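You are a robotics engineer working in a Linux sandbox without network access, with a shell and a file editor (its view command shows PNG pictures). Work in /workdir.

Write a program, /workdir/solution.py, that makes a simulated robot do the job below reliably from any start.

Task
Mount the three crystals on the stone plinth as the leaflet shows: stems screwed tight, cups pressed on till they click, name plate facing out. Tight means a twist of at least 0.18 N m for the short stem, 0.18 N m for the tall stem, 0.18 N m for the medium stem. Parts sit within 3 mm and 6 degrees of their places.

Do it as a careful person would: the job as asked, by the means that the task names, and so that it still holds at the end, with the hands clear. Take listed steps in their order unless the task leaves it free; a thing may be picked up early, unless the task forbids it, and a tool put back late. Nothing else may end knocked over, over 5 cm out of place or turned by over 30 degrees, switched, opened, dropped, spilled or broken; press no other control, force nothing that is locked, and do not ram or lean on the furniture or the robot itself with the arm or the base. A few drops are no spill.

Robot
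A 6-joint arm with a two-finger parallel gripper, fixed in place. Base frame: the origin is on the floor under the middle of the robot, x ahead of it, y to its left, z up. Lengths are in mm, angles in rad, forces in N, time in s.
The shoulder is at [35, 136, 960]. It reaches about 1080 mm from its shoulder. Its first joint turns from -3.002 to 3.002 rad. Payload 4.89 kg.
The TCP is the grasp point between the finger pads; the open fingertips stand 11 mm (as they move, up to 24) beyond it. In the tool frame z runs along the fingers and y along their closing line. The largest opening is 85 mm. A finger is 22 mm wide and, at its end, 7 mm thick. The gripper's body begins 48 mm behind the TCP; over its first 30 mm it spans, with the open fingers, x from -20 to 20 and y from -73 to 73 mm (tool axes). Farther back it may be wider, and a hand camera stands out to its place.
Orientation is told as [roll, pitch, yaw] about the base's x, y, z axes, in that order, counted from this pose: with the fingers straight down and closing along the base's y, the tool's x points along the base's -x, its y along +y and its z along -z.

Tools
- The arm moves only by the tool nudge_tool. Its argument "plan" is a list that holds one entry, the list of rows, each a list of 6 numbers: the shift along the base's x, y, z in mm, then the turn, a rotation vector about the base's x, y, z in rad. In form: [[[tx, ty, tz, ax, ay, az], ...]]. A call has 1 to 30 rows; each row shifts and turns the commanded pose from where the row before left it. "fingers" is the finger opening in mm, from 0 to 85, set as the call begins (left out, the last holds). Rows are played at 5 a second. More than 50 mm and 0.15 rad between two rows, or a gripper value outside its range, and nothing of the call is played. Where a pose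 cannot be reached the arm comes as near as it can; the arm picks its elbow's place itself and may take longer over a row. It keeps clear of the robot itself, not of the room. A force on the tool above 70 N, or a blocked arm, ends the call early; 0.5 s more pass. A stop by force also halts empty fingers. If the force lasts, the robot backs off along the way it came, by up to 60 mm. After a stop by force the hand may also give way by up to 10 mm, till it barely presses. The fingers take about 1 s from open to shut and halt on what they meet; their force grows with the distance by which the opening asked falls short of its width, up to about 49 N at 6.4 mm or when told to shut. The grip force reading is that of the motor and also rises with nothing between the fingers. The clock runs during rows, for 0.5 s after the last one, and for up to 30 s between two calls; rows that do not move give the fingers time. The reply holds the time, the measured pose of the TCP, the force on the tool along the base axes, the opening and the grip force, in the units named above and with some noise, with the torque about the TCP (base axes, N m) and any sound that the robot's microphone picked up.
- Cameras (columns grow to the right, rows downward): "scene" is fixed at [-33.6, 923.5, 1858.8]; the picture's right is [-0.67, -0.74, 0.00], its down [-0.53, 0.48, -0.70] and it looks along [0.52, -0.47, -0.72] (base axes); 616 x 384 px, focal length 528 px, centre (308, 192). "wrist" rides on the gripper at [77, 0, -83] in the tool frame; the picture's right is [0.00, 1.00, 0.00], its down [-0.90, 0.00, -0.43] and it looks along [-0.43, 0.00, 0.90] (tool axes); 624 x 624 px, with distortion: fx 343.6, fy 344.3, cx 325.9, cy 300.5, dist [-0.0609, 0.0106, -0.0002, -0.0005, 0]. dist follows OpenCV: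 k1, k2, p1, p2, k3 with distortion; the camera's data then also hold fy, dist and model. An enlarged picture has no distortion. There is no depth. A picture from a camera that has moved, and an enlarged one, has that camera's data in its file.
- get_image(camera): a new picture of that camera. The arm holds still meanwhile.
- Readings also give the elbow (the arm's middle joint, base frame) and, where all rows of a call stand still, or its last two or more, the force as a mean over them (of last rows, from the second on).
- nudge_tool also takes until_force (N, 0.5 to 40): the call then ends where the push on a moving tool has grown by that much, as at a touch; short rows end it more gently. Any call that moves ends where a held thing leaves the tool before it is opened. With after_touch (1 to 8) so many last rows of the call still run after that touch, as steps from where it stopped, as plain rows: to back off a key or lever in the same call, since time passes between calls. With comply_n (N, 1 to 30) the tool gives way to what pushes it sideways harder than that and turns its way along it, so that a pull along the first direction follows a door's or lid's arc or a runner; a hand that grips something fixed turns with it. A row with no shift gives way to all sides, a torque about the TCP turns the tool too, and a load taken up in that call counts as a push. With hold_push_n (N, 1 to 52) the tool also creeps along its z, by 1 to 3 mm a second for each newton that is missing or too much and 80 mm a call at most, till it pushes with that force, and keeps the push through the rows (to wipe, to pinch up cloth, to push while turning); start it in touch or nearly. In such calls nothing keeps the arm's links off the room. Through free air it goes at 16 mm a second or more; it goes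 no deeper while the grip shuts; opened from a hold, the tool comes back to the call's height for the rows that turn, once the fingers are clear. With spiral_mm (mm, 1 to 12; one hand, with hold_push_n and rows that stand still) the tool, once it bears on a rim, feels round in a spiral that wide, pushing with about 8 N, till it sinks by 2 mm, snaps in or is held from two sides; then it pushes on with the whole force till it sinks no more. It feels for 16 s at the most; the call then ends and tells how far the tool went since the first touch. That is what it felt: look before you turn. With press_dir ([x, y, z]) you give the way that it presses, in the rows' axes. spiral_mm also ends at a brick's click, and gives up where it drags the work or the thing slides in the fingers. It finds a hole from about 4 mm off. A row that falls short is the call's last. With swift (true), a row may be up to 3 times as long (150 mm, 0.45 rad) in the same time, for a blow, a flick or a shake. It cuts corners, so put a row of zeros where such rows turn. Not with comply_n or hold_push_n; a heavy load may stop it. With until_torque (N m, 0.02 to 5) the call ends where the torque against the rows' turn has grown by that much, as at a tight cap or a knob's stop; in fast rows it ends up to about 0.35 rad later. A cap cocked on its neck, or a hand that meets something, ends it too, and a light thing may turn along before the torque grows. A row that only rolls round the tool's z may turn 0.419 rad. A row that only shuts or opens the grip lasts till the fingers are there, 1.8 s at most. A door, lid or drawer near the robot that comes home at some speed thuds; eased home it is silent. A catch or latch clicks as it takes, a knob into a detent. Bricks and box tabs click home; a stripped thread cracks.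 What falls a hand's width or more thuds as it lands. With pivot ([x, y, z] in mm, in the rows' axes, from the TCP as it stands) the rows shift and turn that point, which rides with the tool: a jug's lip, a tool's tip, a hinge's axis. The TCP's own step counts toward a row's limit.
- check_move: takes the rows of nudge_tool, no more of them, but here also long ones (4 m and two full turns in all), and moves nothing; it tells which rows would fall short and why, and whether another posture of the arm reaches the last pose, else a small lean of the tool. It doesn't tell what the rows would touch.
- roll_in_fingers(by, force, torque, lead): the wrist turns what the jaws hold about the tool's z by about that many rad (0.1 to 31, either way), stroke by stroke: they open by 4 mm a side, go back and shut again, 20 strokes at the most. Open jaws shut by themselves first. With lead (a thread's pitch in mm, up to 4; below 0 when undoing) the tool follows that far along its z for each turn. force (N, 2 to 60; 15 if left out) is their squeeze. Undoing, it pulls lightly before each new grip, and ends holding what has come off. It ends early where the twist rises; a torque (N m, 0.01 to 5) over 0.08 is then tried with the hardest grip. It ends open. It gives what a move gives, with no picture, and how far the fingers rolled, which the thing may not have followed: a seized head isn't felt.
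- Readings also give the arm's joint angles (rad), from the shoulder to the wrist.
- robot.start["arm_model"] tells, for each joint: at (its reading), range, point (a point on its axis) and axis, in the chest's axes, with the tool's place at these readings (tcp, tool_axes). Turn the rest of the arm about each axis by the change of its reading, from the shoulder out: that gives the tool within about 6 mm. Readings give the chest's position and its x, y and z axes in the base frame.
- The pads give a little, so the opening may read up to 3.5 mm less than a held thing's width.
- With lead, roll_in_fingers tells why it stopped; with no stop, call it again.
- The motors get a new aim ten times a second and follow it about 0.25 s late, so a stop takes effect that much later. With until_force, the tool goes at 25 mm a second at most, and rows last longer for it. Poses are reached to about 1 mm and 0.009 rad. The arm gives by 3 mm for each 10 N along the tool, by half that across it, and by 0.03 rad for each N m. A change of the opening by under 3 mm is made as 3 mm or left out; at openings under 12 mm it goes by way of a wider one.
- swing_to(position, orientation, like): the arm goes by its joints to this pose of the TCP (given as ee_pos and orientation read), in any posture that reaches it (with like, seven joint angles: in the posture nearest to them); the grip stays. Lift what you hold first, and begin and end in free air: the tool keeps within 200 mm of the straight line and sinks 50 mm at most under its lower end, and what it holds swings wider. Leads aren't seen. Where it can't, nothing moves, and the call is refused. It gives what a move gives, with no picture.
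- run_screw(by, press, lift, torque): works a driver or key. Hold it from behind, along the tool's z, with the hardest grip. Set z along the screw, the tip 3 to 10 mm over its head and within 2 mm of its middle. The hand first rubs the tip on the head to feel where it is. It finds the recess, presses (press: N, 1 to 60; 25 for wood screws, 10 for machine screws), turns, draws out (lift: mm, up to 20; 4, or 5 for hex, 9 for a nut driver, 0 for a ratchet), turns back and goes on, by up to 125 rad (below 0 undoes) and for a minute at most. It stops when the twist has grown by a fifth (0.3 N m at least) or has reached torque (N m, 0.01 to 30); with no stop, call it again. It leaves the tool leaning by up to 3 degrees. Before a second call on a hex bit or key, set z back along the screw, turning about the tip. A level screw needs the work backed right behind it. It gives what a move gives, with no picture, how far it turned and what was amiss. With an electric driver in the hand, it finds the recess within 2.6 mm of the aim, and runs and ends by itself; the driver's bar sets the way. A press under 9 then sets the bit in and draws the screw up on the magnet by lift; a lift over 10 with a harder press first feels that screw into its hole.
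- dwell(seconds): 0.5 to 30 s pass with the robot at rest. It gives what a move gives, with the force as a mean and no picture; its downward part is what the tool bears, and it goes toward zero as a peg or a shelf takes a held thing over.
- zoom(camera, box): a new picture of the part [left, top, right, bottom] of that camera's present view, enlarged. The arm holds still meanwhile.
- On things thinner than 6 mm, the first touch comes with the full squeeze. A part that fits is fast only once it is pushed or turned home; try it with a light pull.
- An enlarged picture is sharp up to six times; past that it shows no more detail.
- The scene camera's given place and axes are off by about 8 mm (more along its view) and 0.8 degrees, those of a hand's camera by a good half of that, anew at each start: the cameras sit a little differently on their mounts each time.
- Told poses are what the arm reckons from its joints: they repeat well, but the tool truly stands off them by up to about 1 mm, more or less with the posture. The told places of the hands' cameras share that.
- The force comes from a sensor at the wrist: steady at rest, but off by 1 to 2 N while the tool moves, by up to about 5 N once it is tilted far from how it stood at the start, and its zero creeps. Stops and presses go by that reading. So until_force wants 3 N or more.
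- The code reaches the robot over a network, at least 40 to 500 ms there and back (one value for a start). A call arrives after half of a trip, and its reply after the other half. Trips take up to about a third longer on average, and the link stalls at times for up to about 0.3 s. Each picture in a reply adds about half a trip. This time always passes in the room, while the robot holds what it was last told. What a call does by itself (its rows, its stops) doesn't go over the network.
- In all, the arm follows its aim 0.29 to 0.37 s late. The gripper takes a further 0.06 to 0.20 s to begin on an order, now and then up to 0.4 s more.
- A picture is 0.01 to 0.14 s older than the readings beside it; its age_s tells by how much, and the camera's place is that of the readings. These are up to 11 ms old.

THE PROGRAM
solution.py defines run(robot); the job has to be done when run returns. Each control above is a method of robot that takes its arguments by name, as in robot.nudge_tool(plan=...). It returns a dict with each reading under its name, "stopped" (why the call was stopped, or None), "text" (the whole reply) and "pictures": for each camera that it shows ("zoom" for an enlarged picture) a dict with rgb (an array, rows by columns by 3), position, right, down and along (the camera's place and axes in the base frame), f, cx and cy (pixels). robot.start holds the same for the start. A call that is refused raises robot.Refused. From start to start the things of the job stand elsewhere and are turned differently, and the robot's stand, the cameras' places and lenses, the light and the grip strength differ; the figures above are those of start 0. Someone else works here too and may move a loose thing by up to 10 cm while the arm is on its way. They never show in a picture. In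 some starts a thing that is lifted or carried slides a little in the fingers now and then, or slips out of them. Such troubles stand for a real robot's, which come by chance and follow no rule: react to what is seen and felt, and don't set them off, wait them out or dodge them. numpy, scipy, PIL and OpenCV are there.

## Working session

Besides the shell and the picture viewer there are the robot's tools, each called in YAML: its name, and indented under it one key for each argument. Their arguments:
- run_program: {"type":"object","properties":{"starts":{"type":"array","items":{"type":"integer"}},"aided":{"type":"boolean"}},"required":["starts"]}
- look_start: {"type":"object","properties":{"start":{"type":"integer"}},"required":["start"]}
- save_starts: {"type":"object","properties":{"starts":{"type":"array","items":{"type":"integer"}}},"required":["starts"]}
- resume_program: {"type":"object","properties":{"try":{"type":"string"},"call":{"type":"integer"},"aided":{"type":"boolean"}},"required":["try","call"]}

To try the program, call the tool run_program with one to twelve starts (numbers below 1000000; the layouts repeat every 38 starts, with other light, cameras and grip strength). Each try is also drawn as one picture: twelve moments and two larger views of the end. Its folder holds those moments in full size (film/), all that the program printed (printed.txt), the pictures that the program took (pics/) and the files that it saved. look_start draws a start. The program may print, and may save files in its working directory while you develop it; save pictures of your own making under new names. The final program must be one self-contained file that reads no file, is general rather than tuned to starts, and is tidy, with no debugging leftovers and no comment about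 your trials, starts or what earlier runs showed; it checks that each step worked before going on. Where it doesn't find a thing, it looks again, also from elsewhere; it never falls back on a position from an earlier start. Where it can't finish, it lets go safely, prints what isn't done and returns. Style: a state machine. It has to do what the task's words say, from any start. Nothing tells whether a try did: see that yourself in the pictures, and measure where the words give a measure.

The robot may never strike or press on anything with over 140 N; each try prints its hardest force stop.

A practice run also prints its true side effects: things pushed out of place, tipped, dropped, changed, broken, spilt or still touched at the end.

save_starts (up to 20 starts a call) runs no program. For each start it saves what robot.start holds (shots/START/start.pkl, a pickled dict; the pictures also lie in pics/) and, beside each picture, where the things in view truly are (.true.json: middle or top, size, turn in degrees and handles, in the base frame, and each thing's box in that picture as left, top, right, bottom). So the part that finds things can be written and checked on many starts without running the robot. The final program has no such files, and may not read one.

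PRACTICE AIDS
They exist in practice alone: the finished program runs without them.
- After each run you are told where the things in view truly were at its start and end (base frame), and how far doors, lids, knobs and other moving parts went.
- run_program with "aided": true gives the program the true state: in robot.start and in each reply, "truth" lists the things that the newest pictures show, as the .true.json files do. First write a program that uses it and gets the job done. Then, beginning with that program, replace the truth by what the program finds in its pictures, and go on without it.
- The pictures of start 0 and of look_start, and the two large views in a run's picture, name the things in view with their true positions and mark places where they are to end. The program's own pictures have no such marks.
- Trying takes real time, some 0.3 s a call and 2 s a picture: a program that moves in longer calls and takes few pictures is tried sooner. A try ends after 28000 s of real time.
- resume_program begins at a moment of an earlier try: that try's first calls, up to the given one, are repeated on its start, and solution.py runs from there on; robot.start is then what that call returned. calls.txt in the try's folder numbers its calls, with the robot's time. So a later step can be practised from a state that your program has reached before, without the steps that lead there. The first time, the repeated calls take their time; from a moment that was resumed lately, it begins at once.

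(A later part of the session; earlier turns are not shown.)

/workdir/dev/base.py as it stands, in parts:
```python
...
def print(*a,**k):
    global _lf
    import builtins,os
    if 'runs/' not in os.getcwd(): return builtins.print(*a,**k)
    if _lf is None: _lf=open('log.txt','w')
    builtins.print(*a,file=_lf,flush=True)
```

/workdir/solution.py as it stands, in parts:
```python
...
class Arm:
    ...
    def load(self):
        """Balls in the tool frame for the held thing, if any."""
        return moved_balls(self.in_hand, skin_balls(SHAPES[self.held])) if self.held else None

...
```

```bash
cd /workdir && grep -n -B28 -A8 "held up on its way" src/*.py | cut -c1-170; sed -n 60,260p runs/059_start1036/calls.txt | awk '{printf "%s:%s:%s ", $1,$2,substr($4,1,5)} END{print ""}'; ls runs/059_start1036/pics | head -5
```

```text
src/e_arm.py-141-            return [self.within_reach(a + t * (b - a), from_wrist + t * (to_wrist - from_wrist))
src/e_arm.py-142-                    for t in np.arange(1, n + 1) / n]
src/e_arm.py-143-
src/e_arm.py-144-        leaving, arriving = (min(room(end) - 1.0, room(end) / 2) for end in (self.aim, goal))
src/e_arm.py-145-        if arriving < -3:
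src/e_arm.py-146-            raise Trouble("there is no room where the hand should go")
src/e_arm.py-147-        low, high = sorted((self.aim.p[2], goal.p[2]))
src/e_arm.py-148-        levels = [*np.arange(low, high, 40), *np.arange(high, high + 330, 15)]
src/e_arm.py-149-        for bend, level in itertools.product((0, 0.15, 0.4), levels):
src/e_arm.py-150-            a, b = (np.append((end.p + bend * (self.home.p - end.p))[:2], max(level, end.p[2])) for end in (self.aim, goal))
src/e_arm.py-151-            up, across, down = leg(self.aim.p, a, first, first), leg(a, b, first, last), leg(b, goal.p, last, last)
src/e_arm.py-152-            if (all(room(pose, margin) >= margin for pose in [across[-1], up[-1], *across])
src/e_arm.py-153-                    and all(room(pose) >= leaving for pose in up) and all(room(pose) >= arriving for pose in down)):
src/e_arm.py-154-                way = [self.aim]
src/e_arm.py-155-                for pose in up + across + down[:-1] + [goal]:
src/e_arm.py-156-                    if np.linalg.norm(pose.at(100 * np.eye(3)) - way[-1].at(100 * np.eye(3))) > 0.05:
src/e_arm.py-157-                        way += steps_between(way[-1], pose, 49, 0.148)
src/e_arm.py-158-                return way[1:]
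src/e_arm.py-159-        raise Trouble("there is no clear way")
src/e_arm.py-160-
src/e_arm.py-161-    def travel(self, goal, opening=None):
src/e_arm.py-162-        """Goes to the goal through free air. Empty fingers take the opening as soon as there is room for it."""
src/e_arm.py-163-        change = not self.held and opening is not None and abs(opening - self.gap) > 1
src/e_arm.py-164-        if change and self.room(self.scene.obstacles(), self.aim, opening, spare=0) > 15:
src/e_arm.py-165-            self.fingers(opening)
src/e_arm.py-166-        stopped = self.play(self.route(goal, round(self.gap)), rest=1)
src/e_arm.py-167-        if stopped or np.linalg.norm(self.tool.p - goal.p) > 12:
src/e_arm.py-168-            self.aim = self.tool
src/e_arm.py:169:            raise Trouble(f"the arm was held up on its way ({stopped})")
src/e_arm.py-170-        if change and abs(opening - self.gap) > 1.5:
src/e_arm.py-171-            self.fingers(opening)
src/e_arm.py-172-
src/e_arm.py-173-    def back_off(self):
src/e_arm.py-174-        """Rises out of any touch, as far as the arm reaches and nothing is above."""
src/e_arm.py-175-        obstacles = self.scene.obstacles((self.held,))
src/e_arm.py-176-        if self.room(obstacles, self.aim, self.gap, self.load(), spare=0) < 12:
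src/e_arm.py-177-            self.straight(self.within_reach(self.aim.p + 25 * Z, self.wrist()), stride=5.0, until_force=20.0)
60:115.2:nudge 61:116.2:nudge 62:118.2:nudge 63:120.1:nudge 64:122.7:nudge 65:122.8:zoom 66:126.2:nudge 67:126.3:zoom 68:129.1:nudge 69:129.2:zoom 70:132.6:nudge 71:132.6:zoom 72:135.2:nudge 73:135.3:zoom 74:139.1:nudge 75:139.2:zoom 76:141.3:nudge 77:147.1:nudge 78:147.2:zoom 79:149.8:nudge 80:152.1:nudge 81:153.0:nudge 82:153.1:zoom 83:155.2:nudge 84:158.9:nudge 85:159.0:zoom 86:159.4:zoom 87:161.0:nudge 88:165.2:nudge 89:166.5:nudge 90:168.3:nudge 91:169.8:nudge 92:171.6:nudge 93:171.7:zoom 94:175.4:nudge 95:175.5:zoom 96:179.1:nudge 97:179.1:zoom 98:183.2:nudge 99:183.3:zoom 100:186.1:nudge 101:186.2:zoom 102:189.0:nudge 103:189.1:zoom 104:196.4:nudge 105:200.1:nudge 106:201.3:nudge 107:202.4:nudge 108:203.6:nudge 109:203.7:zoom 110:206.3:nudge 111:207.9:nudge 112:208.8:nudge 113:208.9:zoom 114:210.9:nudge 115:214.6:nudge 116:216.0:nudge 117:218.2:nudge 118:221.4:nudge 119:221.4:zoom 120:224.7:nudge 121:224.8:zoom 122:227.6:nudge 123:227.6:zoom 124:231.6:nudge 125:231.7:zoom 126:231.8:zoom 127:234.1:nudge 128:234.1:zoom 129:234.3:zoom 130:236.5:nudge 131:236.6:zoom 132:236.7:zoom 133:238.7:nudge 134:238.8:zoom 135:238.9:zoom 136:240.9:nudge 137:241.0:zoom 138:241.1:zoom 139:243.1:nudge 140:243.2:zoom 141:243.3:zoom 142:245.5:nudge 143:245.6:zoom 144:245.7:zoom 145:247.7:nudge 146:247.8:zoom 147:247.9:zoom 148:249.9:nudge 149:250.0:zoom 150:250.1:zoom 151:252.1:nudge 152:252.2:zoom 153:252.3:zoom 154:278.7:nudge 155:278.8:zoom 156:282.2:nudge 157:282.3:zoom 158:285.3:nudge 159:285.4:zoom 160:293.0:nudge 161:297.8:nudge 162:297.8:zoom 163:300.5:nudge 164:302.5:nudge 165:303.5:nudge 166:303.5:zoom 167:305.6:nudge 168:311.0:nudge 169:311.1:zoom 170:312.5:nudge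 171:316.7:nudge 172:317.9:nudge 173:319.6:nudge 174:321.1:nudge 175:324.0:nudge 176:324.1:zoom 177:326.9:nudge 178:327.0:zoom 179:329.8:nudge 180:329.9:zoom 181:335.0:nudge 182:340.8:nudge 183:340.9:zoom 184:343.7:nudge 185:345.3:nudge 186:346.2:nudge 187:346.3:zoom 188:348.4:nudge 189:354.9:nudge 190:355.0:zoom 191:356.4:nudge 192:360.6:nudge 193:361.8:nudge 194:363.5:nudge 195:365.3:nudge 196:367.3:nudge 197:367.4:zoom 198:370.2:nudge 199:370.3:zoom 200:373.1:nudge 201:373.2:zoom 202:375.1:nudge 203:377.7:nudge 204:377.7:zoom 205:380.6:nudge 206:382.1:nudge 207:383.1:nudge 208:383.2:zoom 209:385.1:nudge 210:387.1:nudge 211:388.4:nudge 212:390.6:nudge 213:393.0:nudge 214:393.1:zoom 215:396.1:nudge 216:396.2:zoom 217:399.2:nudge 218:399.3:zoom 219:402.5:nudge 220:402.6:zoom 221:402.8:zoom 222:405.1:nudge 223:405.2:zoom 224:405.3:zoom 225:407.5:nudge 226:407.6:zoom 227:407.7:zoom 228:409.8:nudge 229:409.8:zoom 230:409.9:zoom 231:412.1:nudge 232:412.2:zoom 233:412.3:zoom 234:414.3:nudge 235:414.4:zoom 236:414.5:zoom 237:416.5:nudge 238:416.6:zoom 239:416.7:zoom 240:418.7:nudge 241:418.8:zoom 242:418.9:zoom 243:420.9:nudge 244:421.0:zoom 245:421.1:zoom 246:423.2:nudge 247:423.2:zoom 248:423.4:zoom 249:456.8:nudge 250:456.8:zoom 251:459.8:nudge 252:459.9:zoom 253:462.9:nudge 254:463.0:zoom 255:468.8:nudge 256:472.8:nudge 257:473.9:nudge 258:474.0:zoom 259:476.9:nudge 260:478.2:nudge 
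000_scene.json
000_scene.png
000_wrist.json
000_wrist.png
002_zoom.json
```

View /workdir/runs/059_start1036/film.png

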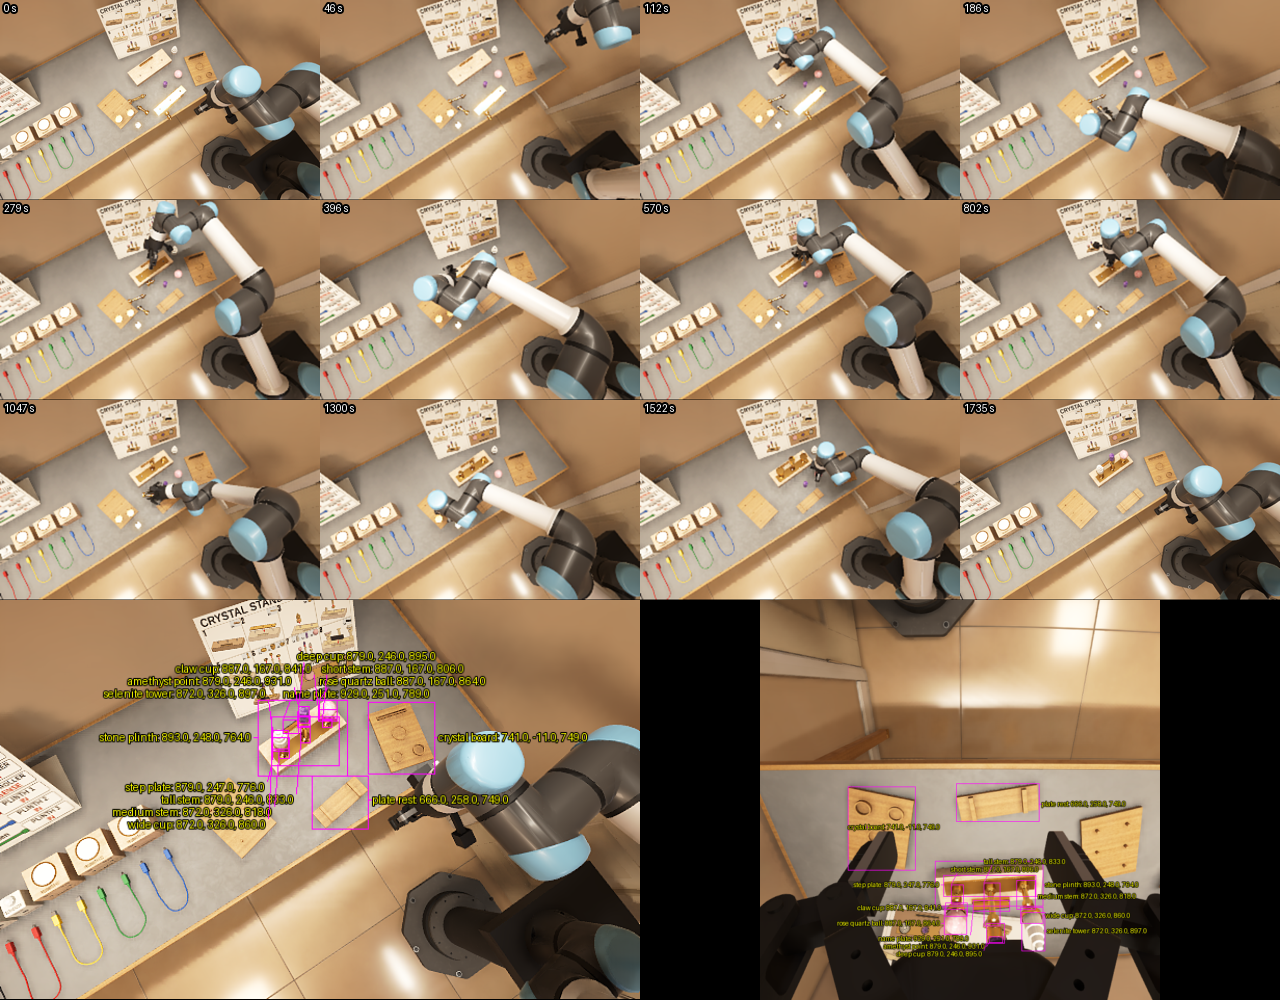

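```bash
cd /workdir && cp solution.py dev/final_057.py && rm -rf dev/src_057 && cp -r src dev/src_057 && sed -n 254,330p runs/059_start1036/calls.txt | awk '{printf "%s:%s:%s ", $1,$2,substr($4,1,5)} END{print ""}'; ls runs/059_start1036/pics | grep json | sed -n 1,140p | tr '\n' ' '; python - <<'E'
import json,glob
for f in sorted(glob.glob('/workdir/runs/059_start1036/pics/*.json')):
    n=int(f.split('/')[-1].split('_')[0])
    if 196<=n<=310:
        d=json.load(open(f)); print(n, [round(v) for v in d['position']], [round(v,2) for v in d['along']])
E
```

```text
254:463.0:zoom 255:468.8:nudge 256:472.8:nudge 257:473.9:nudge 258:474.0:zoom 259:476.9:nudge 260:478.2:nudge 261:479.2:nudge 262:479.2:zoom 263:481.3:nudge 264:487.5:nudge 265:487.6:zoom 266:489.1:nudge 267:493.0:nudge 268:494.3:nudge 269:496.1:nudge 270:497.9:nudge 271:498.9:nudge 272:502.1:nudge 273:502.1:zoom 274:505.0:nudge 275:505.0:zoom 276:507.8:nudge 277:507.9:zoom 278:509.8:nudge 279:515.0:nudge 280:516.1:nudge 281:516.2:zoom 282:519.0:nudge 283:520.6:nudge 284:521.5:nudge 285:521.6:zoom 286:523.6:nudge 287:526.6:nudge 288:526.6:zoom 289:526.9:zoom 290:528.8:nudge 291:529.9:nudge 292:532.1:nudge 293:533.8:nudge 294:539.9:nudge 295:541.1:nudge 296:543.8:nudge 297:545.4:nudge 298:553.1:nudge 299:554.3:nudge 300:557.1:nudge 301:558.4:nudge 302:566.2:nudge 303:567.5:nudge 304:570.3:nudge 305:571.9:nudge 306:581.2:nudge 307:582.5:nudge 308:585.3:nudge 309:586.5:nudge 310:594.6:nudge 311:595.8:nudge 312:598.5:nudge 313:600.1:nudge 314:608.7:nudge 315:609.8:nudge 316:612.6:nudge 317:613.9:nudge 318:620.9:nudge 319:622.2:nudge 320:625.0:nudge 321:626.5:nudge 322:633.9:nudge 323:635.0:nudge 324:637.8:nudge 325:639.3:nudge 326:645.9:nudge 327:647.2:nudge 328:650.0:nudge 329:651.5:nudge 330:658.1:nudge 
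000_scene.json 000_wrist.json 002_zoom.json 004_zoom.json 007_zoom.json 009_zoom.json 011_zoom.json 014_zoom.json 016_zoom.json 019_zoom.json 022_zoom.json 024_zoom.json 027_zoom.json 029_zoom.json 032_zoom.json 033_zoom.json 035_zoom.json 036_zoom.json 038_zoom.json 040_zoom.json 042_zoom.json 043_zoom.json 045_zoom.json 046_zoom.json 049_zoom.json 050_zoom.json 052_zoom.json 053_zoom.json 055_zoom.json 056_zoom.json 059_zoom.json 060_zoom.json 062_zoom.json 063_zoom.json 078_zoom.json 080_zoom.json 083_zoom.json 085_zoom.json 087_zoom.json 090_zoom.json 094_zoom.json 098_zoom.json 102_zoom.json 103_zoom.json 111_zoom.json 114_zoom.json 116_zoom.json 118_zoom.json 121_zoom.json 123_zoom.json 130_zoom.json 135_zoom.json 142_zoom.json 144_zoom.json 146_zoom.json 148_zoom.json 149_zoom.json 152_zoom.json 153_zoom.json 155_zoom.json 156_zoom.json 158_zoom.json 159_zoom.json 161_zoom.json 162_zoom.json 164_zoom.json 165_zoom.json 167_zoom.json 168_zoom.json 171_zoom.json 172_zoom.json 174_zoom.json 175_zoom.json 177_zoom.json 178_zoom.json 181_zoom.json 183_zoom.json 185_zoom.json 189_zoom.json 193_zoom.json 196_zoom.json 204_zoom.json 206_zoom.json 208_zoom.json 212_zoom.json 216_zoom.json 220_zoom.json 227_zoom.json 229_zoom.json 231_zoom.json 235_zoom.json 239_zoom.json 245_zoom.json 248_zoom.json 250_zoom.json 252_zoom.json 253_zoom.json 255_zoom.json 256_zoom.json 258_zoom.json 259_zoom.json 261_zoom.json 262_zoom.json 264_zoom.json 265_zoom.json 267_zoom.json 268_zoom.json 270_zoom.json 271_zoom.json 274_zoom.json 275_zoom.json 277_zoom.json 278_zoom.json 280_zoom.json 281_zoom.json 284_zoom.json 286_zoom.json 288_zoom.json 292_zoom.json 296_zoom.json 300_zoom.json 308_zoom.json 310_zoom.json 313_zoom.json 317_zoom.json 321_zoom.json 324_zoom.json 325_zoom.json 398_zoom.json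 400_zoom.json 402_zoom.json 405_zoom.json 407_zoom.json 409_zoom.json 413_zoom.json 417_zoom.json 420_zoom.json 428_zoom.json 430_zoom.json 432_zoom.json 196 [755, 222, 872] [0.13, 0.42, -0.9]
204 [622, 247, 918] [0.79, 0.36, -0.5]
206 [776, 229, 972] [0.25, 0.41, -0.88]
208 [723, 381, 961] [0.39, -0.12, -0.91]
212 [710, 304, 908] [0.4, -0.04, -0.91]
216 [744, 300, 879] [0.4, -0.04, -0.91]
220 [632, 251, 807] [0.82, 0.46, -0.33]
227 [605, 267, 944] [0.76, 0.33, -0.55]
229 [764, 252, 987] [0.19, 0.36, -0.91]
231 [702, 407, 974] [0.37, -0.17, -0.91]
235 [676, 277, 910] [0.37, 0.21, -0.9]
239 [676, 277, 866] [0.37, 0.21, -0.9]
245 [800, 98, 1094] [0.26, 0.54, -0.8]
248 [747, 336, 1092] [0.28, -0.02, -0.96]
250 [576, 148, 1004] [0.75, 0.44, -0.5]
252 [618, -82, 1167] [0.5, 0.08, -0.86]
253 [618, -82, 1167] [0.5, 0.08, -0.86]
255 [680, 77, 1177] [0.37, 0.11, -0.92]
256 [680, 76, 1177] [0.37, 0.11, -0.92]
258 [681, 255, 1177] [0.36, 0.11, -0.92]
259 [681, 255, 1177] [0.36, 0.11, -0.92]
261 [620, 405, 1166] [0.49, 0.17, -0.85]
262 [620, 405, 1166] [0.49, 0.17, -0.85]
264 [572, 536, 1145] [0.58, 0.26, -0.77]
265 [573, 536, 1145] [0.58, 0.26, -0.77]
267 [715, 517, 1115] [0.68, 0.3, -0.67]
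268 [715, 517, 1115] [0.69, 0.3, -0.67]
270 [761, 386, 1144] [0.6, 0.21, -0.77]
271 [760, 386, 1144] [0.6, 0.21, -0.77]
274 [755, 232, 1145] [0.62, 0.17, -0.77]
275 [755, 232, 1145] [0.62, 0.17, -0.77]
277 [816, 77, 1165] [0.5, 0.12, -0.86]
278 [816, 77, 1165] [0.5, 0.12, -0.86]
280 [756, -74, 1146] [0.62, 0.08, -0.78]
281 [756, -74, 1146] [0.62, 0.08, -0.78]
284 [840, 97, 934] [0.06, 0.78, -0.63]
286 [703, 184, 949] [0.49, 0.49, -0.72]
288 [820, 329, 963] [-0.05, -0.12, -0.99]
292 [816, 86, 834] [-0.03, 0.87, -0.5]
296 [816, 111, 797] [-0.03, 0.87, -0.5]
300 [680, 181, 908] [0.29, -0.49, -0.82]
308 [558, 173, 940] [0.71, 0.12, -0.69]
310 [726, 169, 996] [0.02, 0.13, -0.99]
```

```bash
cd /workdir && python - <<'E'
import json,glob
for f in sorted(glob.glob('/workdir/runs/059_start1036/pics/*.json')):
    n=int(f.split('/')[-1].split('_')[0])
    if 305<=n<=330:
        d=json.load(open(f)); print(n, [round(v) for v in d['position']], [round(v,2) for v in d['along']])
E
cat > solution.py <<'E'
def run(robot):
    print(robot.start["text"][:900])
E
```

```text
308 [558, 173, 940] [0.71, 0.12, -0.69]
310 [726, 169, 996] [0.02, 0.13, -0.99]
313 [645, 13, 954] [0.45, 0.66, -0.61]
317 [671, 201, 911] [0.21, -0.38, -0.9]
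321 [671, 201, 865] [0.21, -0.38, -0.9]
324 [827, 217, 935] [0.33, -0.28, -0.9]
325 [827, 217, 935] [0.33, -0.28, -0.9]
```

resume_program:
  try: "runs/059_start1036"
  call: 279

```text
start 1036: the program ran to its end; ended at 515 s after 0 calls; force stops 0; side effects: none; picture: runs/060_start1036/film.png
truly, at the start (base frame, mm): stone plinth middle [904.0, 251.0, 764.0], turned 95.0 degrees; step plate middle [667.0, 258.0, 761.0], turned -80.0 degrees; name plate middle [814.0, -28.0, 765.0], turned -103.0 degrees; rose quartz ball middle [776.0, 131.0, 764.0], turned 129.0 degrees; amethyst point middle [761.0, 233.0, 778.0], turned 152.0 degrees; selenite tower middle [917.0, 66.0, 774.0], turned -173.0 degrees; short stem middle [594.0, 315.0, 753.0], turned -103.0 degrees; claw cup middle [724.0, 490.0, 767.0], turned -166.0 degrees; tall stem middle [778.0, 414.0, 757.0], turned -34.0 degrees; deep cup middle [641.0, 489.0, 756.0], turned 174.0 degrees; medium stem middle [706.0, 422.0, 753.0], turned -51.0 degrees; wide cup middle [730.0, 563.0, 760.0], turned 162.0 degrees; plate rest middle [667.0, 258.0, 749.0], turned -80.0 degrees; crystal board middle [741.0, -11.0, 749.0], turned -103.0 degrees
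truly, at the end (base frame, mm): stone plinth middle [893.0, 248.0, 764.0], turned 95.0 degrees; step plate middle [880.0, 246.0, 776.0], turned -84.0 degrees; name plate middle [814.0, -28.0, 765.0], turned -103.0 degrees; rose quartz ball middle [776.0, 131.0, 764.0], turned 129.0 degrees; amethyst point middle [760.0, 232.0, 778.0], turned 143.0 degrees; selenite tower middle [917.0, 66.0, 774.0], turned -173.0 degrees; short stem middle [708.0, 134.0, 767.0], turned -137.0 degrees; claw cup middle [724.0, 490.0, 767.0], turned -166.0 degrees; tall stem middle [778.0, 414.0, 757.0], turned -34.0 degrees; deep cup middle [641.0, 489.0, 756.0], turned 174.0 degrees; medium stem middle [706.0, 422.0, 754.0], turned -51.0 degrees; wide cup middle [730.0, 563.0, 760.0], turned 162.0 degrees; plate rest middle [666.0, 258.0, 749.0], turned -80.0 degrees; crystal board middle [741.0, -11.0, 749.0], turned -103.0 degrees; crystal stand leaflet middle [1117.0, 164.0, 873.0], turned -100.0 degrees; peg board middle [790.0, 541.0, 749.0], turned -75.0 degrees
time_s: 515.0
ee_pos: [706.9, 133.8, 828.8]
orientation: [-0.015, -0.003, -1.074]
contact_force: [-0.1, -0.7, -0.4]
moment: [0.1, -0.04, -0.01]
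finger_gap: 41.6
finger_force: 0.0
joint angles: [0.003, 0.599, 0.0, 1.628, 2.215, 1.581, 1.077]
elbow: [300.1, 7.9, 1311.0]
joints allow a turn about the tool's z of: [1.92, -4.014]
chest position: [-0.2, -0.0, 960.0]
chest axes: [[1.0, 0.0, 0.0], [0.0, 1.0, 0.0], [0.0, 0.0, 1.0]]
```

```bash
cd /workdir && cp dev/final_057.py solution.py && sed -n 1,135p src/e_arm.py | cut -c1-150
```

```text
# ---------------------------------------------------------------- moving the arm

EMPTY = 0.8  # shut fingers that read less than this hold nothing


def steps_between(a, b, stride, swing):
    """Poses on the straight way from a to b, without a."""
    shift, spin = b.p - a.p, turn_vector(b.R @ a.R.T)
    n = int(max(np.linalg.norm(shift) / stride, np.linalg.norm(spin) / swing)) + 1
    return [Pose(a.p + shift * k / n, turn(spin * k / n) @ a.R) for k in range(1, n + 1)]


class Arm:
    """The robot's controls, with the commanded pose tracked and paths kept clear of the scene."""

    def __init__(self, robot, scene):
        self.robot, self.scene = robot, scene
        self.kinematics = Kinematics(robot.start)
        self.lens = robot.start["pictures"]["wrist"]
        self.optics = Optics()
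        self.held = None
        self.in_hand = None
        self.heard = ""
        self._read(robot.start)
        self.home = self.aim = self.tool

    def _read(self, reply):
        self.tool = Pose(reply["ee_pos"], Rotation.from_euler("xyz", reply["orientation"]).as_matrix() @ FINGERS_DOWN)
        self.gap = float(np.clip(reply["finger_gap"], 0, 85))
        self.force = np.array(reply.get("mean force") or reply["contact_force"])
        self.moment = np.array(reply["moment"])
        self.joints = np.delete(reply["joint angles"], 2)

    def call(self, control, **arguments):
        try:
            reply = getattr(self.robot, control)(**arguments)
        except self.robot.Refused as refusal:
            self.aim = self.tool
            raise Trouble(f"{control} was refused: {refusal}") from refusal
        self.heard += " ".join(row for row in reply["text"].splitlines() if row.startswith("heard"))
        if "ee_pos" in reply:
            self._read(reply)
            if reply["stopped"] or "hold_push_n" in arguments:
                self.aim = self.tool
            if self.held and ("left the tool" in (reply["stopped"] or "") or self.gap < EMPTY):
                self._slipped()
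            if "blocked" in (reply["stopped"] or ""):
                raise Trouble("the arm met something")
        return reply

    def _slipped(self):
        """Shuts the fingers to feel whether a thing that slipped is gone or has only slid."""
        name, self.held = self.held, None
        self.fingers(0, 3)
        if self.gap >= EMPTY:
            self.held = name
            raise Trouble(f"the {name} slid in the fingers")
        del self.scene.poses[name]
        raise Lost(f"the {name} left the fingers", self.tool.p)

    def play(self, poses, rest=0, **options):
        """Runs through the poses and rests some rows. Tells why it stopped early, or None."""
        poses = list(poses)
        poses += [poses[-1] if poses else self.aim] * rest
        for first in range(0, len(poses), 30):
            rows = []
            for pose in poses[first:first + 30]:
                shift = np.round(pose.p - self.aim.p, 1)  # rows count in steps of 0.1 mm and 0.01 degrees
                spin = np.radians(np.round(np.degrees(turn_vector(pose.R @ self.aim.R.T)), 2))
                rows.append([*shift.tolist(), *spin.tolist()])
                self.aim = Pose(self.aim.p + shift, turn(spin) @ self.aim.R)
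            stopped = self.call("nudge_tool", plan=[rows], **options)["stopped"]
            if stopped:
                return stopped
        return None

    def straight(self, goal, stride=20.0, swing=0.1, **options):
        return self.play(steps_between(self.aim, goal, stride, swing), **options)

    def fingers(self, opening, rest=1):
        self.play([], rest, fingers=float(np.clip(opening, 0, 85)))

    def settle(self, goal, point=(0, 0, 20)):
        """In free air, trims the aim until a point of the tool frame is where the goal has it."""
        for _ in range(3):
            spin = turn_vector(goal.R @ self.tool.R.T)
            spin = 0.7 * spin * (np.linalg.norm(spin) > 0.008)
            shift = goal.at(point) - Pose(self.tool.p, turn(spin) @ self.tool.R).at(point)
            if not spin.any() and np.linalg.norm(shift * [1, 1, 0.5]) < 0.65:
                break
            if np.linalg.norm(shift) > 15:
                raise Trouble("the arm did not get where it was sent")
            self.play([Pose(self.aim.p + 0.7 * shift, turn(spin) @ self.aim.R)], rest=1)
        self.aim = goal

    def wrist(self, pose=None):
        """The wrist's angles at a pose, or as they are now."""
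        q = self.kinematics.joints(pose) if pose else self.joints
        if q is None:
            raise Trouble("a pose is out of reach")
        return self.kinematics.wrist_angles(q)

    def load(self):
        """Balls in the tool frame for the held thing, if any."""
        return moved_balls(self.in_hand, skin_balls(SHAPES[self.held])) if self.held else None

    def bodies(self, tool, gap, load=None, spare=1.0):
        """Balls for the fingers, the hand, the arm and a load (tool frame); None if out of easy reach."""
        q = self.kinematics.easy_joints(tool, spare)
        if q is None:
            return None
        hand = moved_balls(tool, hand_balls(gap))
        fine = hand[:, 3] < 6
        return [hand[fine], hand[~fine], self.kinematics.link_balls(q)] + ([] if load is None else [moved_balls(tool, load)])

    def room(self, obstacles, tool, gap, load=None, spare=1.0, enough=40.0):
        bodies = self.bodies(tool, gap, load, spare)
        return -np.inf if bodies is None else obstacles.gap(*bodies, enough=enough)

    def within_reach(self, point, wrist, spare=0.5):
        """The tool pose at a point, or as much nearer to the robot as it takes."""
        inward = -unit((point - self.kinematics.base) * [1, 1, 0])
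        for back in range(0, 300, 8):
            pose = self.kinematics.posed(point + back * inward, wrist)
            if self.kinematics.easy_joints(pose, spare) is not None:
                break
        return pose

    def route(self, goal, gap):
        """The lowest clear way to the goal: up, across and down. If need be it bends toward the arm's home."""
        first, last, load = self.wrist(), self.wrist(goal), self.load()
        stride, swing, margin = (25, 0.1, 12) if self.held else (42, 0.12, 25)
        obstacles = {wanted: self.scene.obstacles((self.held,), leeway=wanted + 2) for wanted in (margin, margin / 3)}

        def room(pose, wanted=margin / 3):
```

```bash
cd /workdir && sed -n 330,400p runs/059_start1036/calls.txt | awk '{printf "%s:%s:%s ", $1,$2,substr($4,1,5)} END{print ""}'; sed -n 1,140p src/i_job.py | grep -v "# DEV" | cut -c1-150
```

```text
330:658.1:nudge 331:659.2:nudge 332:662.0:nudge 333:663.1:nudge 334:669.7:nudge 335:670.9:nudge 336:673.6:nudge 337:675.0:nudge 338:682.3:nudge 339:683.7:nudge 340:686.4:nudge 341:687.8:nudge 342:689.0:nudge 343:690.1:nudge 344:691.5:nudge 345:692.9:nudge 346:694.2:nudge 347:695.6:nudge 348:696.9:nudge 349:698.3:nudge 350:699.6:nudge 351:700.8:nudge 352:702.1:nudge 353:703.2:nudge 354:705.1:nudge 355:706.9:nudge 356:709.1:nudge 357:709.2:zoom 358:712.0:nudge 359:712.0:zoom 360:714.9:nudge 361:714.9:zoom 362:718.7:nudge 363:718.8:zoom 364:721.6:nudge 365:721.7:zoom 366:724.7:nudge 367:724.8:zoom 368:733.1:nudge 369:738.5:nudge 370:739.6:nudge 371:739.7:zoom 372:742.4:nudge 373:743.9:nudge 374:744.9:nudge 375:745.0:zoom 376:747.1:nudge 377:751.9:nudge 378:752.0:zoom 379:753.4:nudge 380:757.5:nudge 381:758.7:nudge 382:760.4:nudge 383:762.2:nudge 384:764.6:nudge 385:764.7:zoom 386:767.3:nudge 387:767.4:zoom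 388:770.4:nudge 389:770.5:zoom 390:772.4:nudge 391:778.8:nudge 392:778.9:zoom 393:781.7:nudge 394:783.2:nudge 395:784.2:nudge 396:784.3:zoom 397:786.3:nudge 398:788.8:nudge 399:788.9:zoom 400:789.2:zoom 
# ---------------------------------------------------------------- the job

UNREADABLE = (ValueError, LookupError, cv2.error)  # what evaluating a picture that shows nothing of use may raise


class Job:
    """The state machine. Each state is a method that does one step, checks it and returns the next state."""

    PATIENCE = 20  # setbacks and extra moves allowed for one part

    def __init__(self, robot):
        self.scene = Scene()
        self.arm = Arm(robot, self.scene)
        self.surveyor = Surveyor(self.arm, self.scene)
        self.planner = Planner(self.arm, self.scene)
        self.fitter = Fitter(self.arm, self.scene)
        self.surveyed = False
        self.origin = None  # where the plinth stood at first
        self.hauls = 3  # rounds left in which it may be drawn nearer
        self.plinth_fresh = False  # whether the plinth was measured anew for the due part
        self.errands = []  # (part, place to keep it away from) for parts to be moved before their turn
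        self.fastened = set()  # stems that came tight and cups that clicked
        self.name = self.move = self.trouble = None
        self.setbacks = 0  # with the due part
        self.stumbles = 0  # setbacks since it was last taken
        self.misses = 0  # tries at its seat that failed since the plinth was measured

    def work(self):
        state = self.survey
        while state:
            try:
                state = state()
            except (Trouble, *UNREADABLE) as trouble:
                print(f"Setback: {trouble}.")
                self.trouble = trouble
                self.setbacks += 1
                state = self.recover if self.setbacks <= self.PATIENCE else self.give_up

    @property
    def twist(self):
        """Makes each new look after a setback come from elsewhere."""
        return (0.0, 0.6, -0.6)[self.setbacks % 3]

    def survey(self):
        self.surveyor.overview(self.twist / 2)
        self.surveyor.measure_plinth()
        self.surveyed, self.origin = True, self.scene.poses["plinth"].p
        return self.search

    def search(self):
        if self.name in self.scene.poses and self.name not in self.scene.mounted:
            self.surveyor.doubt(self.name)
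        self.surveyor.search(getattr(self.trouble, "near", None), self.twist)
        self.errands = [(name, None) for name in WAISTS if name in self.scene.poses and name != self.scene.due
                        and name not in self.scene.mounted and self.planner.shut_in_later(name)]
        return self.locate

    def locate(self):
        if not self.scene.due:
            return self.review
        if self.hauls and not self.errands:
            return self.draw_near
        self.name = self.errands[0][0] if self.errands else self.scene.due
        if self.errands and self.name not in self.scene.poses:
            self.errands.pop(0)
            return self.locate
        self.scene.place(self.name, self.surveyor.inspect(self.name, self.twist))
        return self.plan_errand if self.errands else self.decide

    def draw_near(self):
        """Draws the bare plinth a little nearer if it stands at the very end of the arm's reach."""
        shift = self.planner.shortfall(self.origin)
        if np.linalg.norm(shift) < 12:
            self.hauls = 0
            return self.locate
        self.hauls -= 1
        blockers = self.planner.in_the_way(shift)
        self.errands = [(name, self.origin) for name in blockers if name in WAISTS]
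        shove = not blockers and self.planner.haul(shift)
        if shove:
            self.fitter.shove(*shove)
            self.surveyor.remeasure_plinth(self.twist)
        return self.locate

    def plan_errand(self):
        self.move = self.planner.plan(self.name, False, shun=self.errands[0][1])
        if not self.move:
            self.errands.pop(0)
        return self.grasp if self.move else self.locate

    def seated(self, name):
        aside, up, angle = self.scene.misfit(name, self.scene.poses[name])
        if name == "name plate":
            return self.started(name) and ((aside < 2.0 and angle < 0.07) or name in self.fastened)
        return np.hypot(aside, up) < 2.8 and angle < 0.1

    def started(self, name):
        """Whether a part is on its stud or pin or in its slot, from where it is not to be pulled."""
        if name == "name plate":
            return is_slotted(self.scene.poses[name], self.scene.seats(name)[0])
        aside, up, angle = self.scene.misfit(name, self.scene.poses[name])
        return name in STEMS + CUPS and aside < 3.5 and up < 7.5 and angle < 0.15

    def decide(self):
        """Ticks the due part off if it is seen to be mounted; otherwise plans its next move."""
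        scene, name = self.scene, self.name
        if not self.seated(name) and (self.misses or scene.misfit(name, scene.poses[name])[0] < 15):
            self.surveyor.remeasure_plinth(self.twist)
            self.plinth_fresh, self.misses = True, 0
        if self.seated(name) and (name in self.fastened or name not in STEMS + CUPS):
            print(f"Mounted: {name}.")
            scene.mounted.append(name)
            self.plinth_fresh, self.setbacks, self.misses = False, 0, 0
            return self.locate
        self.fastened.discard(name)
        if name in CUPS and self.started(name):
            return self.press
        if name == "name plate" and self.started(name):
            seat = scene.seats(name)[0]  # the shutting fingers will set it plumb
            scene.place(name, seat @ Pose(seat.local(scene.poses[name].p) * X))
        self.move = self.planner.in_place(name) if self.started(name) else self.planner.plan(name)
        return self.grasp if self.move else self.make_room

    def make_room(self):
        """For a part that cannot be taken: has a neighbour moved, or pushes the part itself out of its corner."""
        name, point = self.name, self.scene.poses[self.name].p
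        blocker = self.planner.blocker(name)
        if blocker:
            self.errands.append((blocker, point))
            raise Trouble(f"the {blocker} is in the way of the {name}")
        if self.scene.at_seat(name) and self.setbacks < 4:
            raise Trouble(f"the {name} seems to sit askew")
        shove = not self.started(name) and self.planner.shove(name)
        if not shove:
            raise Lost(f"there is no way to take the {name}", point)
```

```bash
cd /workdir && cat > solution.py <<'E'
def run(robot):
    print(robot.start["text"][:900])
E
sed -n 140,260p src/i_job.py | grep -v "# DEV" | cut -c1-150
```

```text
            raise Lost(f"there is no way to take the {name}", point)
        self.fitter.shove(*shove)
        raise Trouble(f"the {name} had to be pushed clear")

    def grasp(self):
        move, self.stumbles = self.move, 0
        self.planner.tried[move.name].append(self.scene.poses[move.name] @ move.grip.hand)
        self.fitter.take(move)
        if move.final and self.started(move.name):
            return self.fasten
        self.fitter.lift()
        return self.carry

    def redirect(self, mount):
        """Chooses a goal for the held part as it now sits in the fingers; after repeated setbacks, one elsewhere."""
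        slid = apart(SHAPES[self.name], self.arm.in_hand, self.move.grip.hand.inverse())
        mount = mount and self.move.final and (slid < 6 or self.name not in STEMS + CUPS)
        move = self.planner.amend(self.move, mount, self.move.goal.p if self.stumbles > 2 else None)
        self.move = move or self.move
        return self.carry if move else self.put_back

    def carry(self):
        """Takes the held part to above its goal and sees that it has not slid in the fingers."""
        arm, name, move = self.arm, self.name, self.move
        if apart(SHAPES[name], arm.in_hand, move.grip.hand.inverse()) > 3:
            return self.redirect(True)
        height = HOVER + ENTRY[name] * (move.final or name == "name plate")
        arm.travel((move.goal @ arm.in_hand.inverse()).shifted(height * Z))
        if self.fitter.check_hold() > 3:
            raise Trouble(f"the {name} slid in the fingers")
        return self.insert if move.final else self.set_down

    def set_down(self):
        goal = self.move.goal
        if self.name == "name plate" and abs(goal.R[2, 0]) > 0.9:
            self.fitter.slot_in(goal)
        else:
            self.fitter.hover(goal, HOVER)
            left = self.fitter.lower(goal.shifted(-4 * Z)) - 4
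            if left > 5.5 and not self.fitter.edge_on and self.fitter.check_hold() < 3:
                self.scene.mark(goal.p + left * Z)
                raise Trouble(f"something is under the {self.name}")
        self.fitter.let_go(self.arm.gap + RELEASE + 3)
        if self.errands:
            self.errands.pop(0)
        else:
            self.setbacks += 1
        return self.locate if self.setbacks <= self.PATIENCE else self.give_up

    def put_back(self):
        """Returns the held part to where it was taken from."""
        arm, place = self.arm, self.scene.poses[self.arm.held]
        arm.travel((place @ arm.in_hand.inverse()).shifted(HOVER * Z))
        self.fitter.lower(place)
        self.fitter.let_go(arm.gap + 6)
        raise Trouble(f"the {self.name} had to be put back")

    def shed(self):
        """Lays the held part down by touch alone: at a free place or, failing that, right below."""
        arm, name = self.arm, self.arm.held
        for _, point in self.planner.free_spots(name, None):
            with contextlib.suppress(Trouble):
                arm.travel(arm.kinematics.posed(point + (2 * SHAPES[name].size + 40) * Z, arm.wrist()))
                break
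        if arm.held:
            arm.straight(arm.aim.shifted((self.scene.bench.level - arm.aim.p[2]) * Z), stride=3.0, until_force=4.0)
            self.fitter.let_go(arm.gap + RELEASE + 3)
        raise Lost(f"the {name} had to be laid down", arm.tool.p)

    def insert(self):
        """Sees that the plinth is where it was, and lowers the held part to its seat."""
        self.misses += 1
        if not self.plinth_fresh and not self.surveyor.plinth_in_place():
            raise Trouble("the plinth is not where it was")
        self.fitter.insert(self.move.goal)
        self.misses = 0
        return self.fasten if self.name in STEMS + CUPS else self.release

    def fasten(self):
        fitter = self.fitter
        home = fitter.screw() if self.name in STEMS else fitter.press() if self.name in CUPS else fitter.straighten()
        if not home:
            raise Trouble(f"the {self.name} is not fast yet")
        self.fastened.add(self.name)
        return self.locate

    def press(self):
        move = self.planner.pressing(self.name)
        if not (move and self.fitter.press_with_tips(move)):
            raise Trouble(f"the {self.name} could not be pressed home")
        self.fastened.add(self.name)
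        return self.locate

    def release(self):
        self.fitter.let_go(self.arm.gap + RELEASE)
        self.scene.place(self.name, self.move.goal)
        self.setbacks += 1
        return self.locate if self.setbacks <= self.PATIENCE + 1 else self.give_up

    def review(self):
        """Looks once more at the crystals, which only rest in their cups."""
        for name in CRYSTALS:
            self.scene.mounted.remove(name)
            self.scene.place(name, self.surveyor.inspect(name, self.twist))
            if not self.seated(name):
                raise Trouble(f"the {name} has shifted")
            self.scene.mounted.append(name)
        return self.withdraw

    def recover(self):
        """Gets clear after a setback. A held part that missed its seat is set down, to be measured anew."""
        arm = self.arm
        arm.back_off()
        if not self.surveyed:
            return self.survey
        if not arm.held:
            return self.search if isinstance(self.trouble, Lost) else self.locate
        self.stumbles += 1
        if self.stumbles > 4 or self.fitter.check_hold() == np.inf:
```

resume_program:
  try: "runs/059_start1036"
  call: 271

```text
start 1036: the program ran to its end; ended at 499 s after 0 calls; force stops 0; side effects: none; picture: runs/061_start1036/film.png
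truly, at the start (base frame, mm): stone plinth middle [904.0, 251.0, 764.0], turned 95.0 degrees; step plate middle [667.0, 258.0, 761.0], turned -80.0 degrees; name plate middle [814.0, -28.0, 765.0], turned -103.0 degrees; rose quartz ball middle [776.0, 131.0, 764.0], turned 129.0 degrees; amethyst point middle [761.0, 233.0, 778.0], turned 152.0 degrees; selenite tower middle [917.0, 66.0, 774.0], turned -173.0 degrees; short stem middle [594.0, 315.0, 753.0], turned -103.0 degrees; claw cup middle [724.0, 490.0, 767.0], turned -166.0 degrees; tall stem middle [778.0, 414.0, 757.0], turned -34.0 degrees; deep cup middle [641.0, 489.0, 756.0], turned 174.0 degrees; medium stem middle [706.0, 422.0, 753.0], turned -51.0 degrees; wide cup middle [730.0, 563.0, 760.0], turned 162.0 degrees; plate rest middle [667.0, 258.0, 749.0], turned -80.0 degrees; crystal board middle [741.0, -11.0, 749.0], turned -103.0 degrees
truly, at the end (base frame, mm): stone plinth middle [893.0, 248.0, 764.0], turned 95.0 degrees; step plate middle [880.0, 246.0, 776.0], turned -84.0 degrees; name plate middle [814.0, -28.0, 765.0], turned -103.0 degrees; rose quartz ball middle [776.0, 131.0, 764.0], turned 129.0 degrees; amethyst point middle [760.0, 232.0, 778.0], turned 143.0 degrees; selenite tower middle [917.0, 66.0, 774.0], turned -173.0 degrees; short stem middle [708.0, 134.0, 767.0], turned -137.0 degrees; claw cup middle [724.0, 490.0, 767.0], turned -166.0 degrees; tall stem middle [778.0, 414.0, 757.0], turned -34.0 degrees; deep cup middle [641.0, 489.0, 756.0], turned 174.0 degrees; medium stem middle [706.0, 422.0, 754.0], turned -51.0 degrees; wide cup middle [730.0, 563.0, 760.0], turned 162.0 degrees; plate rest middle [666.0, 258.0, 749.0], turned -80.0 degrees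; crystal board middle [741.0, -11.0, 749.0], turned -103.0 degrees; peg board middle [790.0, 541.0, 749.0], turned -75.0 degrees; crystal stand leaflet middle [1117.0, 164.0, 873.0], turned -100.0 degrees
time_s: 498.9
ee_pos: [678.5, 186.0, 839.4]
orientation: [0.011, 1.056, 2.096]
contact_force: [5.6, -3.5, -0.7]
moment: [0.31, 0.13, 0.09]
finger_gap: 85.1
finger_force: 0.0
joint angles: [0.408, 0.777, 0.0, 1.759, 2.719, 2.616, -1.787]
elbow: [331.1, 124.9, 1263.0]
out of reach, approached as far as the arm can: row 1 (row 1: the arm would meet the robot's body; short by 4.0 mm and 0.0 rad)
joints allow a turn about the tool's z of: [2.269, 0.0]
chest position: [-0.2, -0.0, 960.0]
chest axes: [[1.0, 0.0, 0.0], [0.0, 1.0, 0.0], [0.0, 0.0, 1.0]]
```

```bash
cd /workdir && cp dev/final_057.py solution.py && grep -n "def \|travel(" src/h_fitter.py | cut -c1-150
```

```text
14:def clicked(heard):
18:def centred(name, in_hand):
35:    def __init__(self, arm, scene):
41:    def edge_on(self):
45:    def take(self, move):
51:        arm.travel(ready, move.opening)
77:    def reach_under(self, shape, pose, width):
95:    def picture_hold(self, guess, reach):
107:        def fitted(start, give, spreads):
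120:    def check_hold(self):
134:    def lift(self):
143:    def let_go(self, opening):
152:    def shove(self, name, tool, shift, on_top):
155:        arm.travel(over, 0)
171:    def hover(self, goal, height):
178:    def above(self, goal):
181:    def lower(self, goal, force=4.0):
188:    def feel_in(self):
192:    def slot_in(self, goal):
201:    def insert(self, goal):
214:    def straighten(self):
222:    def push_home(self):
233:    def press(self):
242:    def press_with_tips(self, move):
246:        arm.travel(over, move.opening)
255:    def free_swing(self, centre, sense):
265:    def twist(self, centre):
270:    def tighten(self, centre, slack):
281:    def screw(self):
295:        def at(angle, total):
```

```bash
cd /workdir && cmp solution.py dev/final_057.py && cmp solution.py runs/059_start1036/solution.py && echo same
```

```text
same
```

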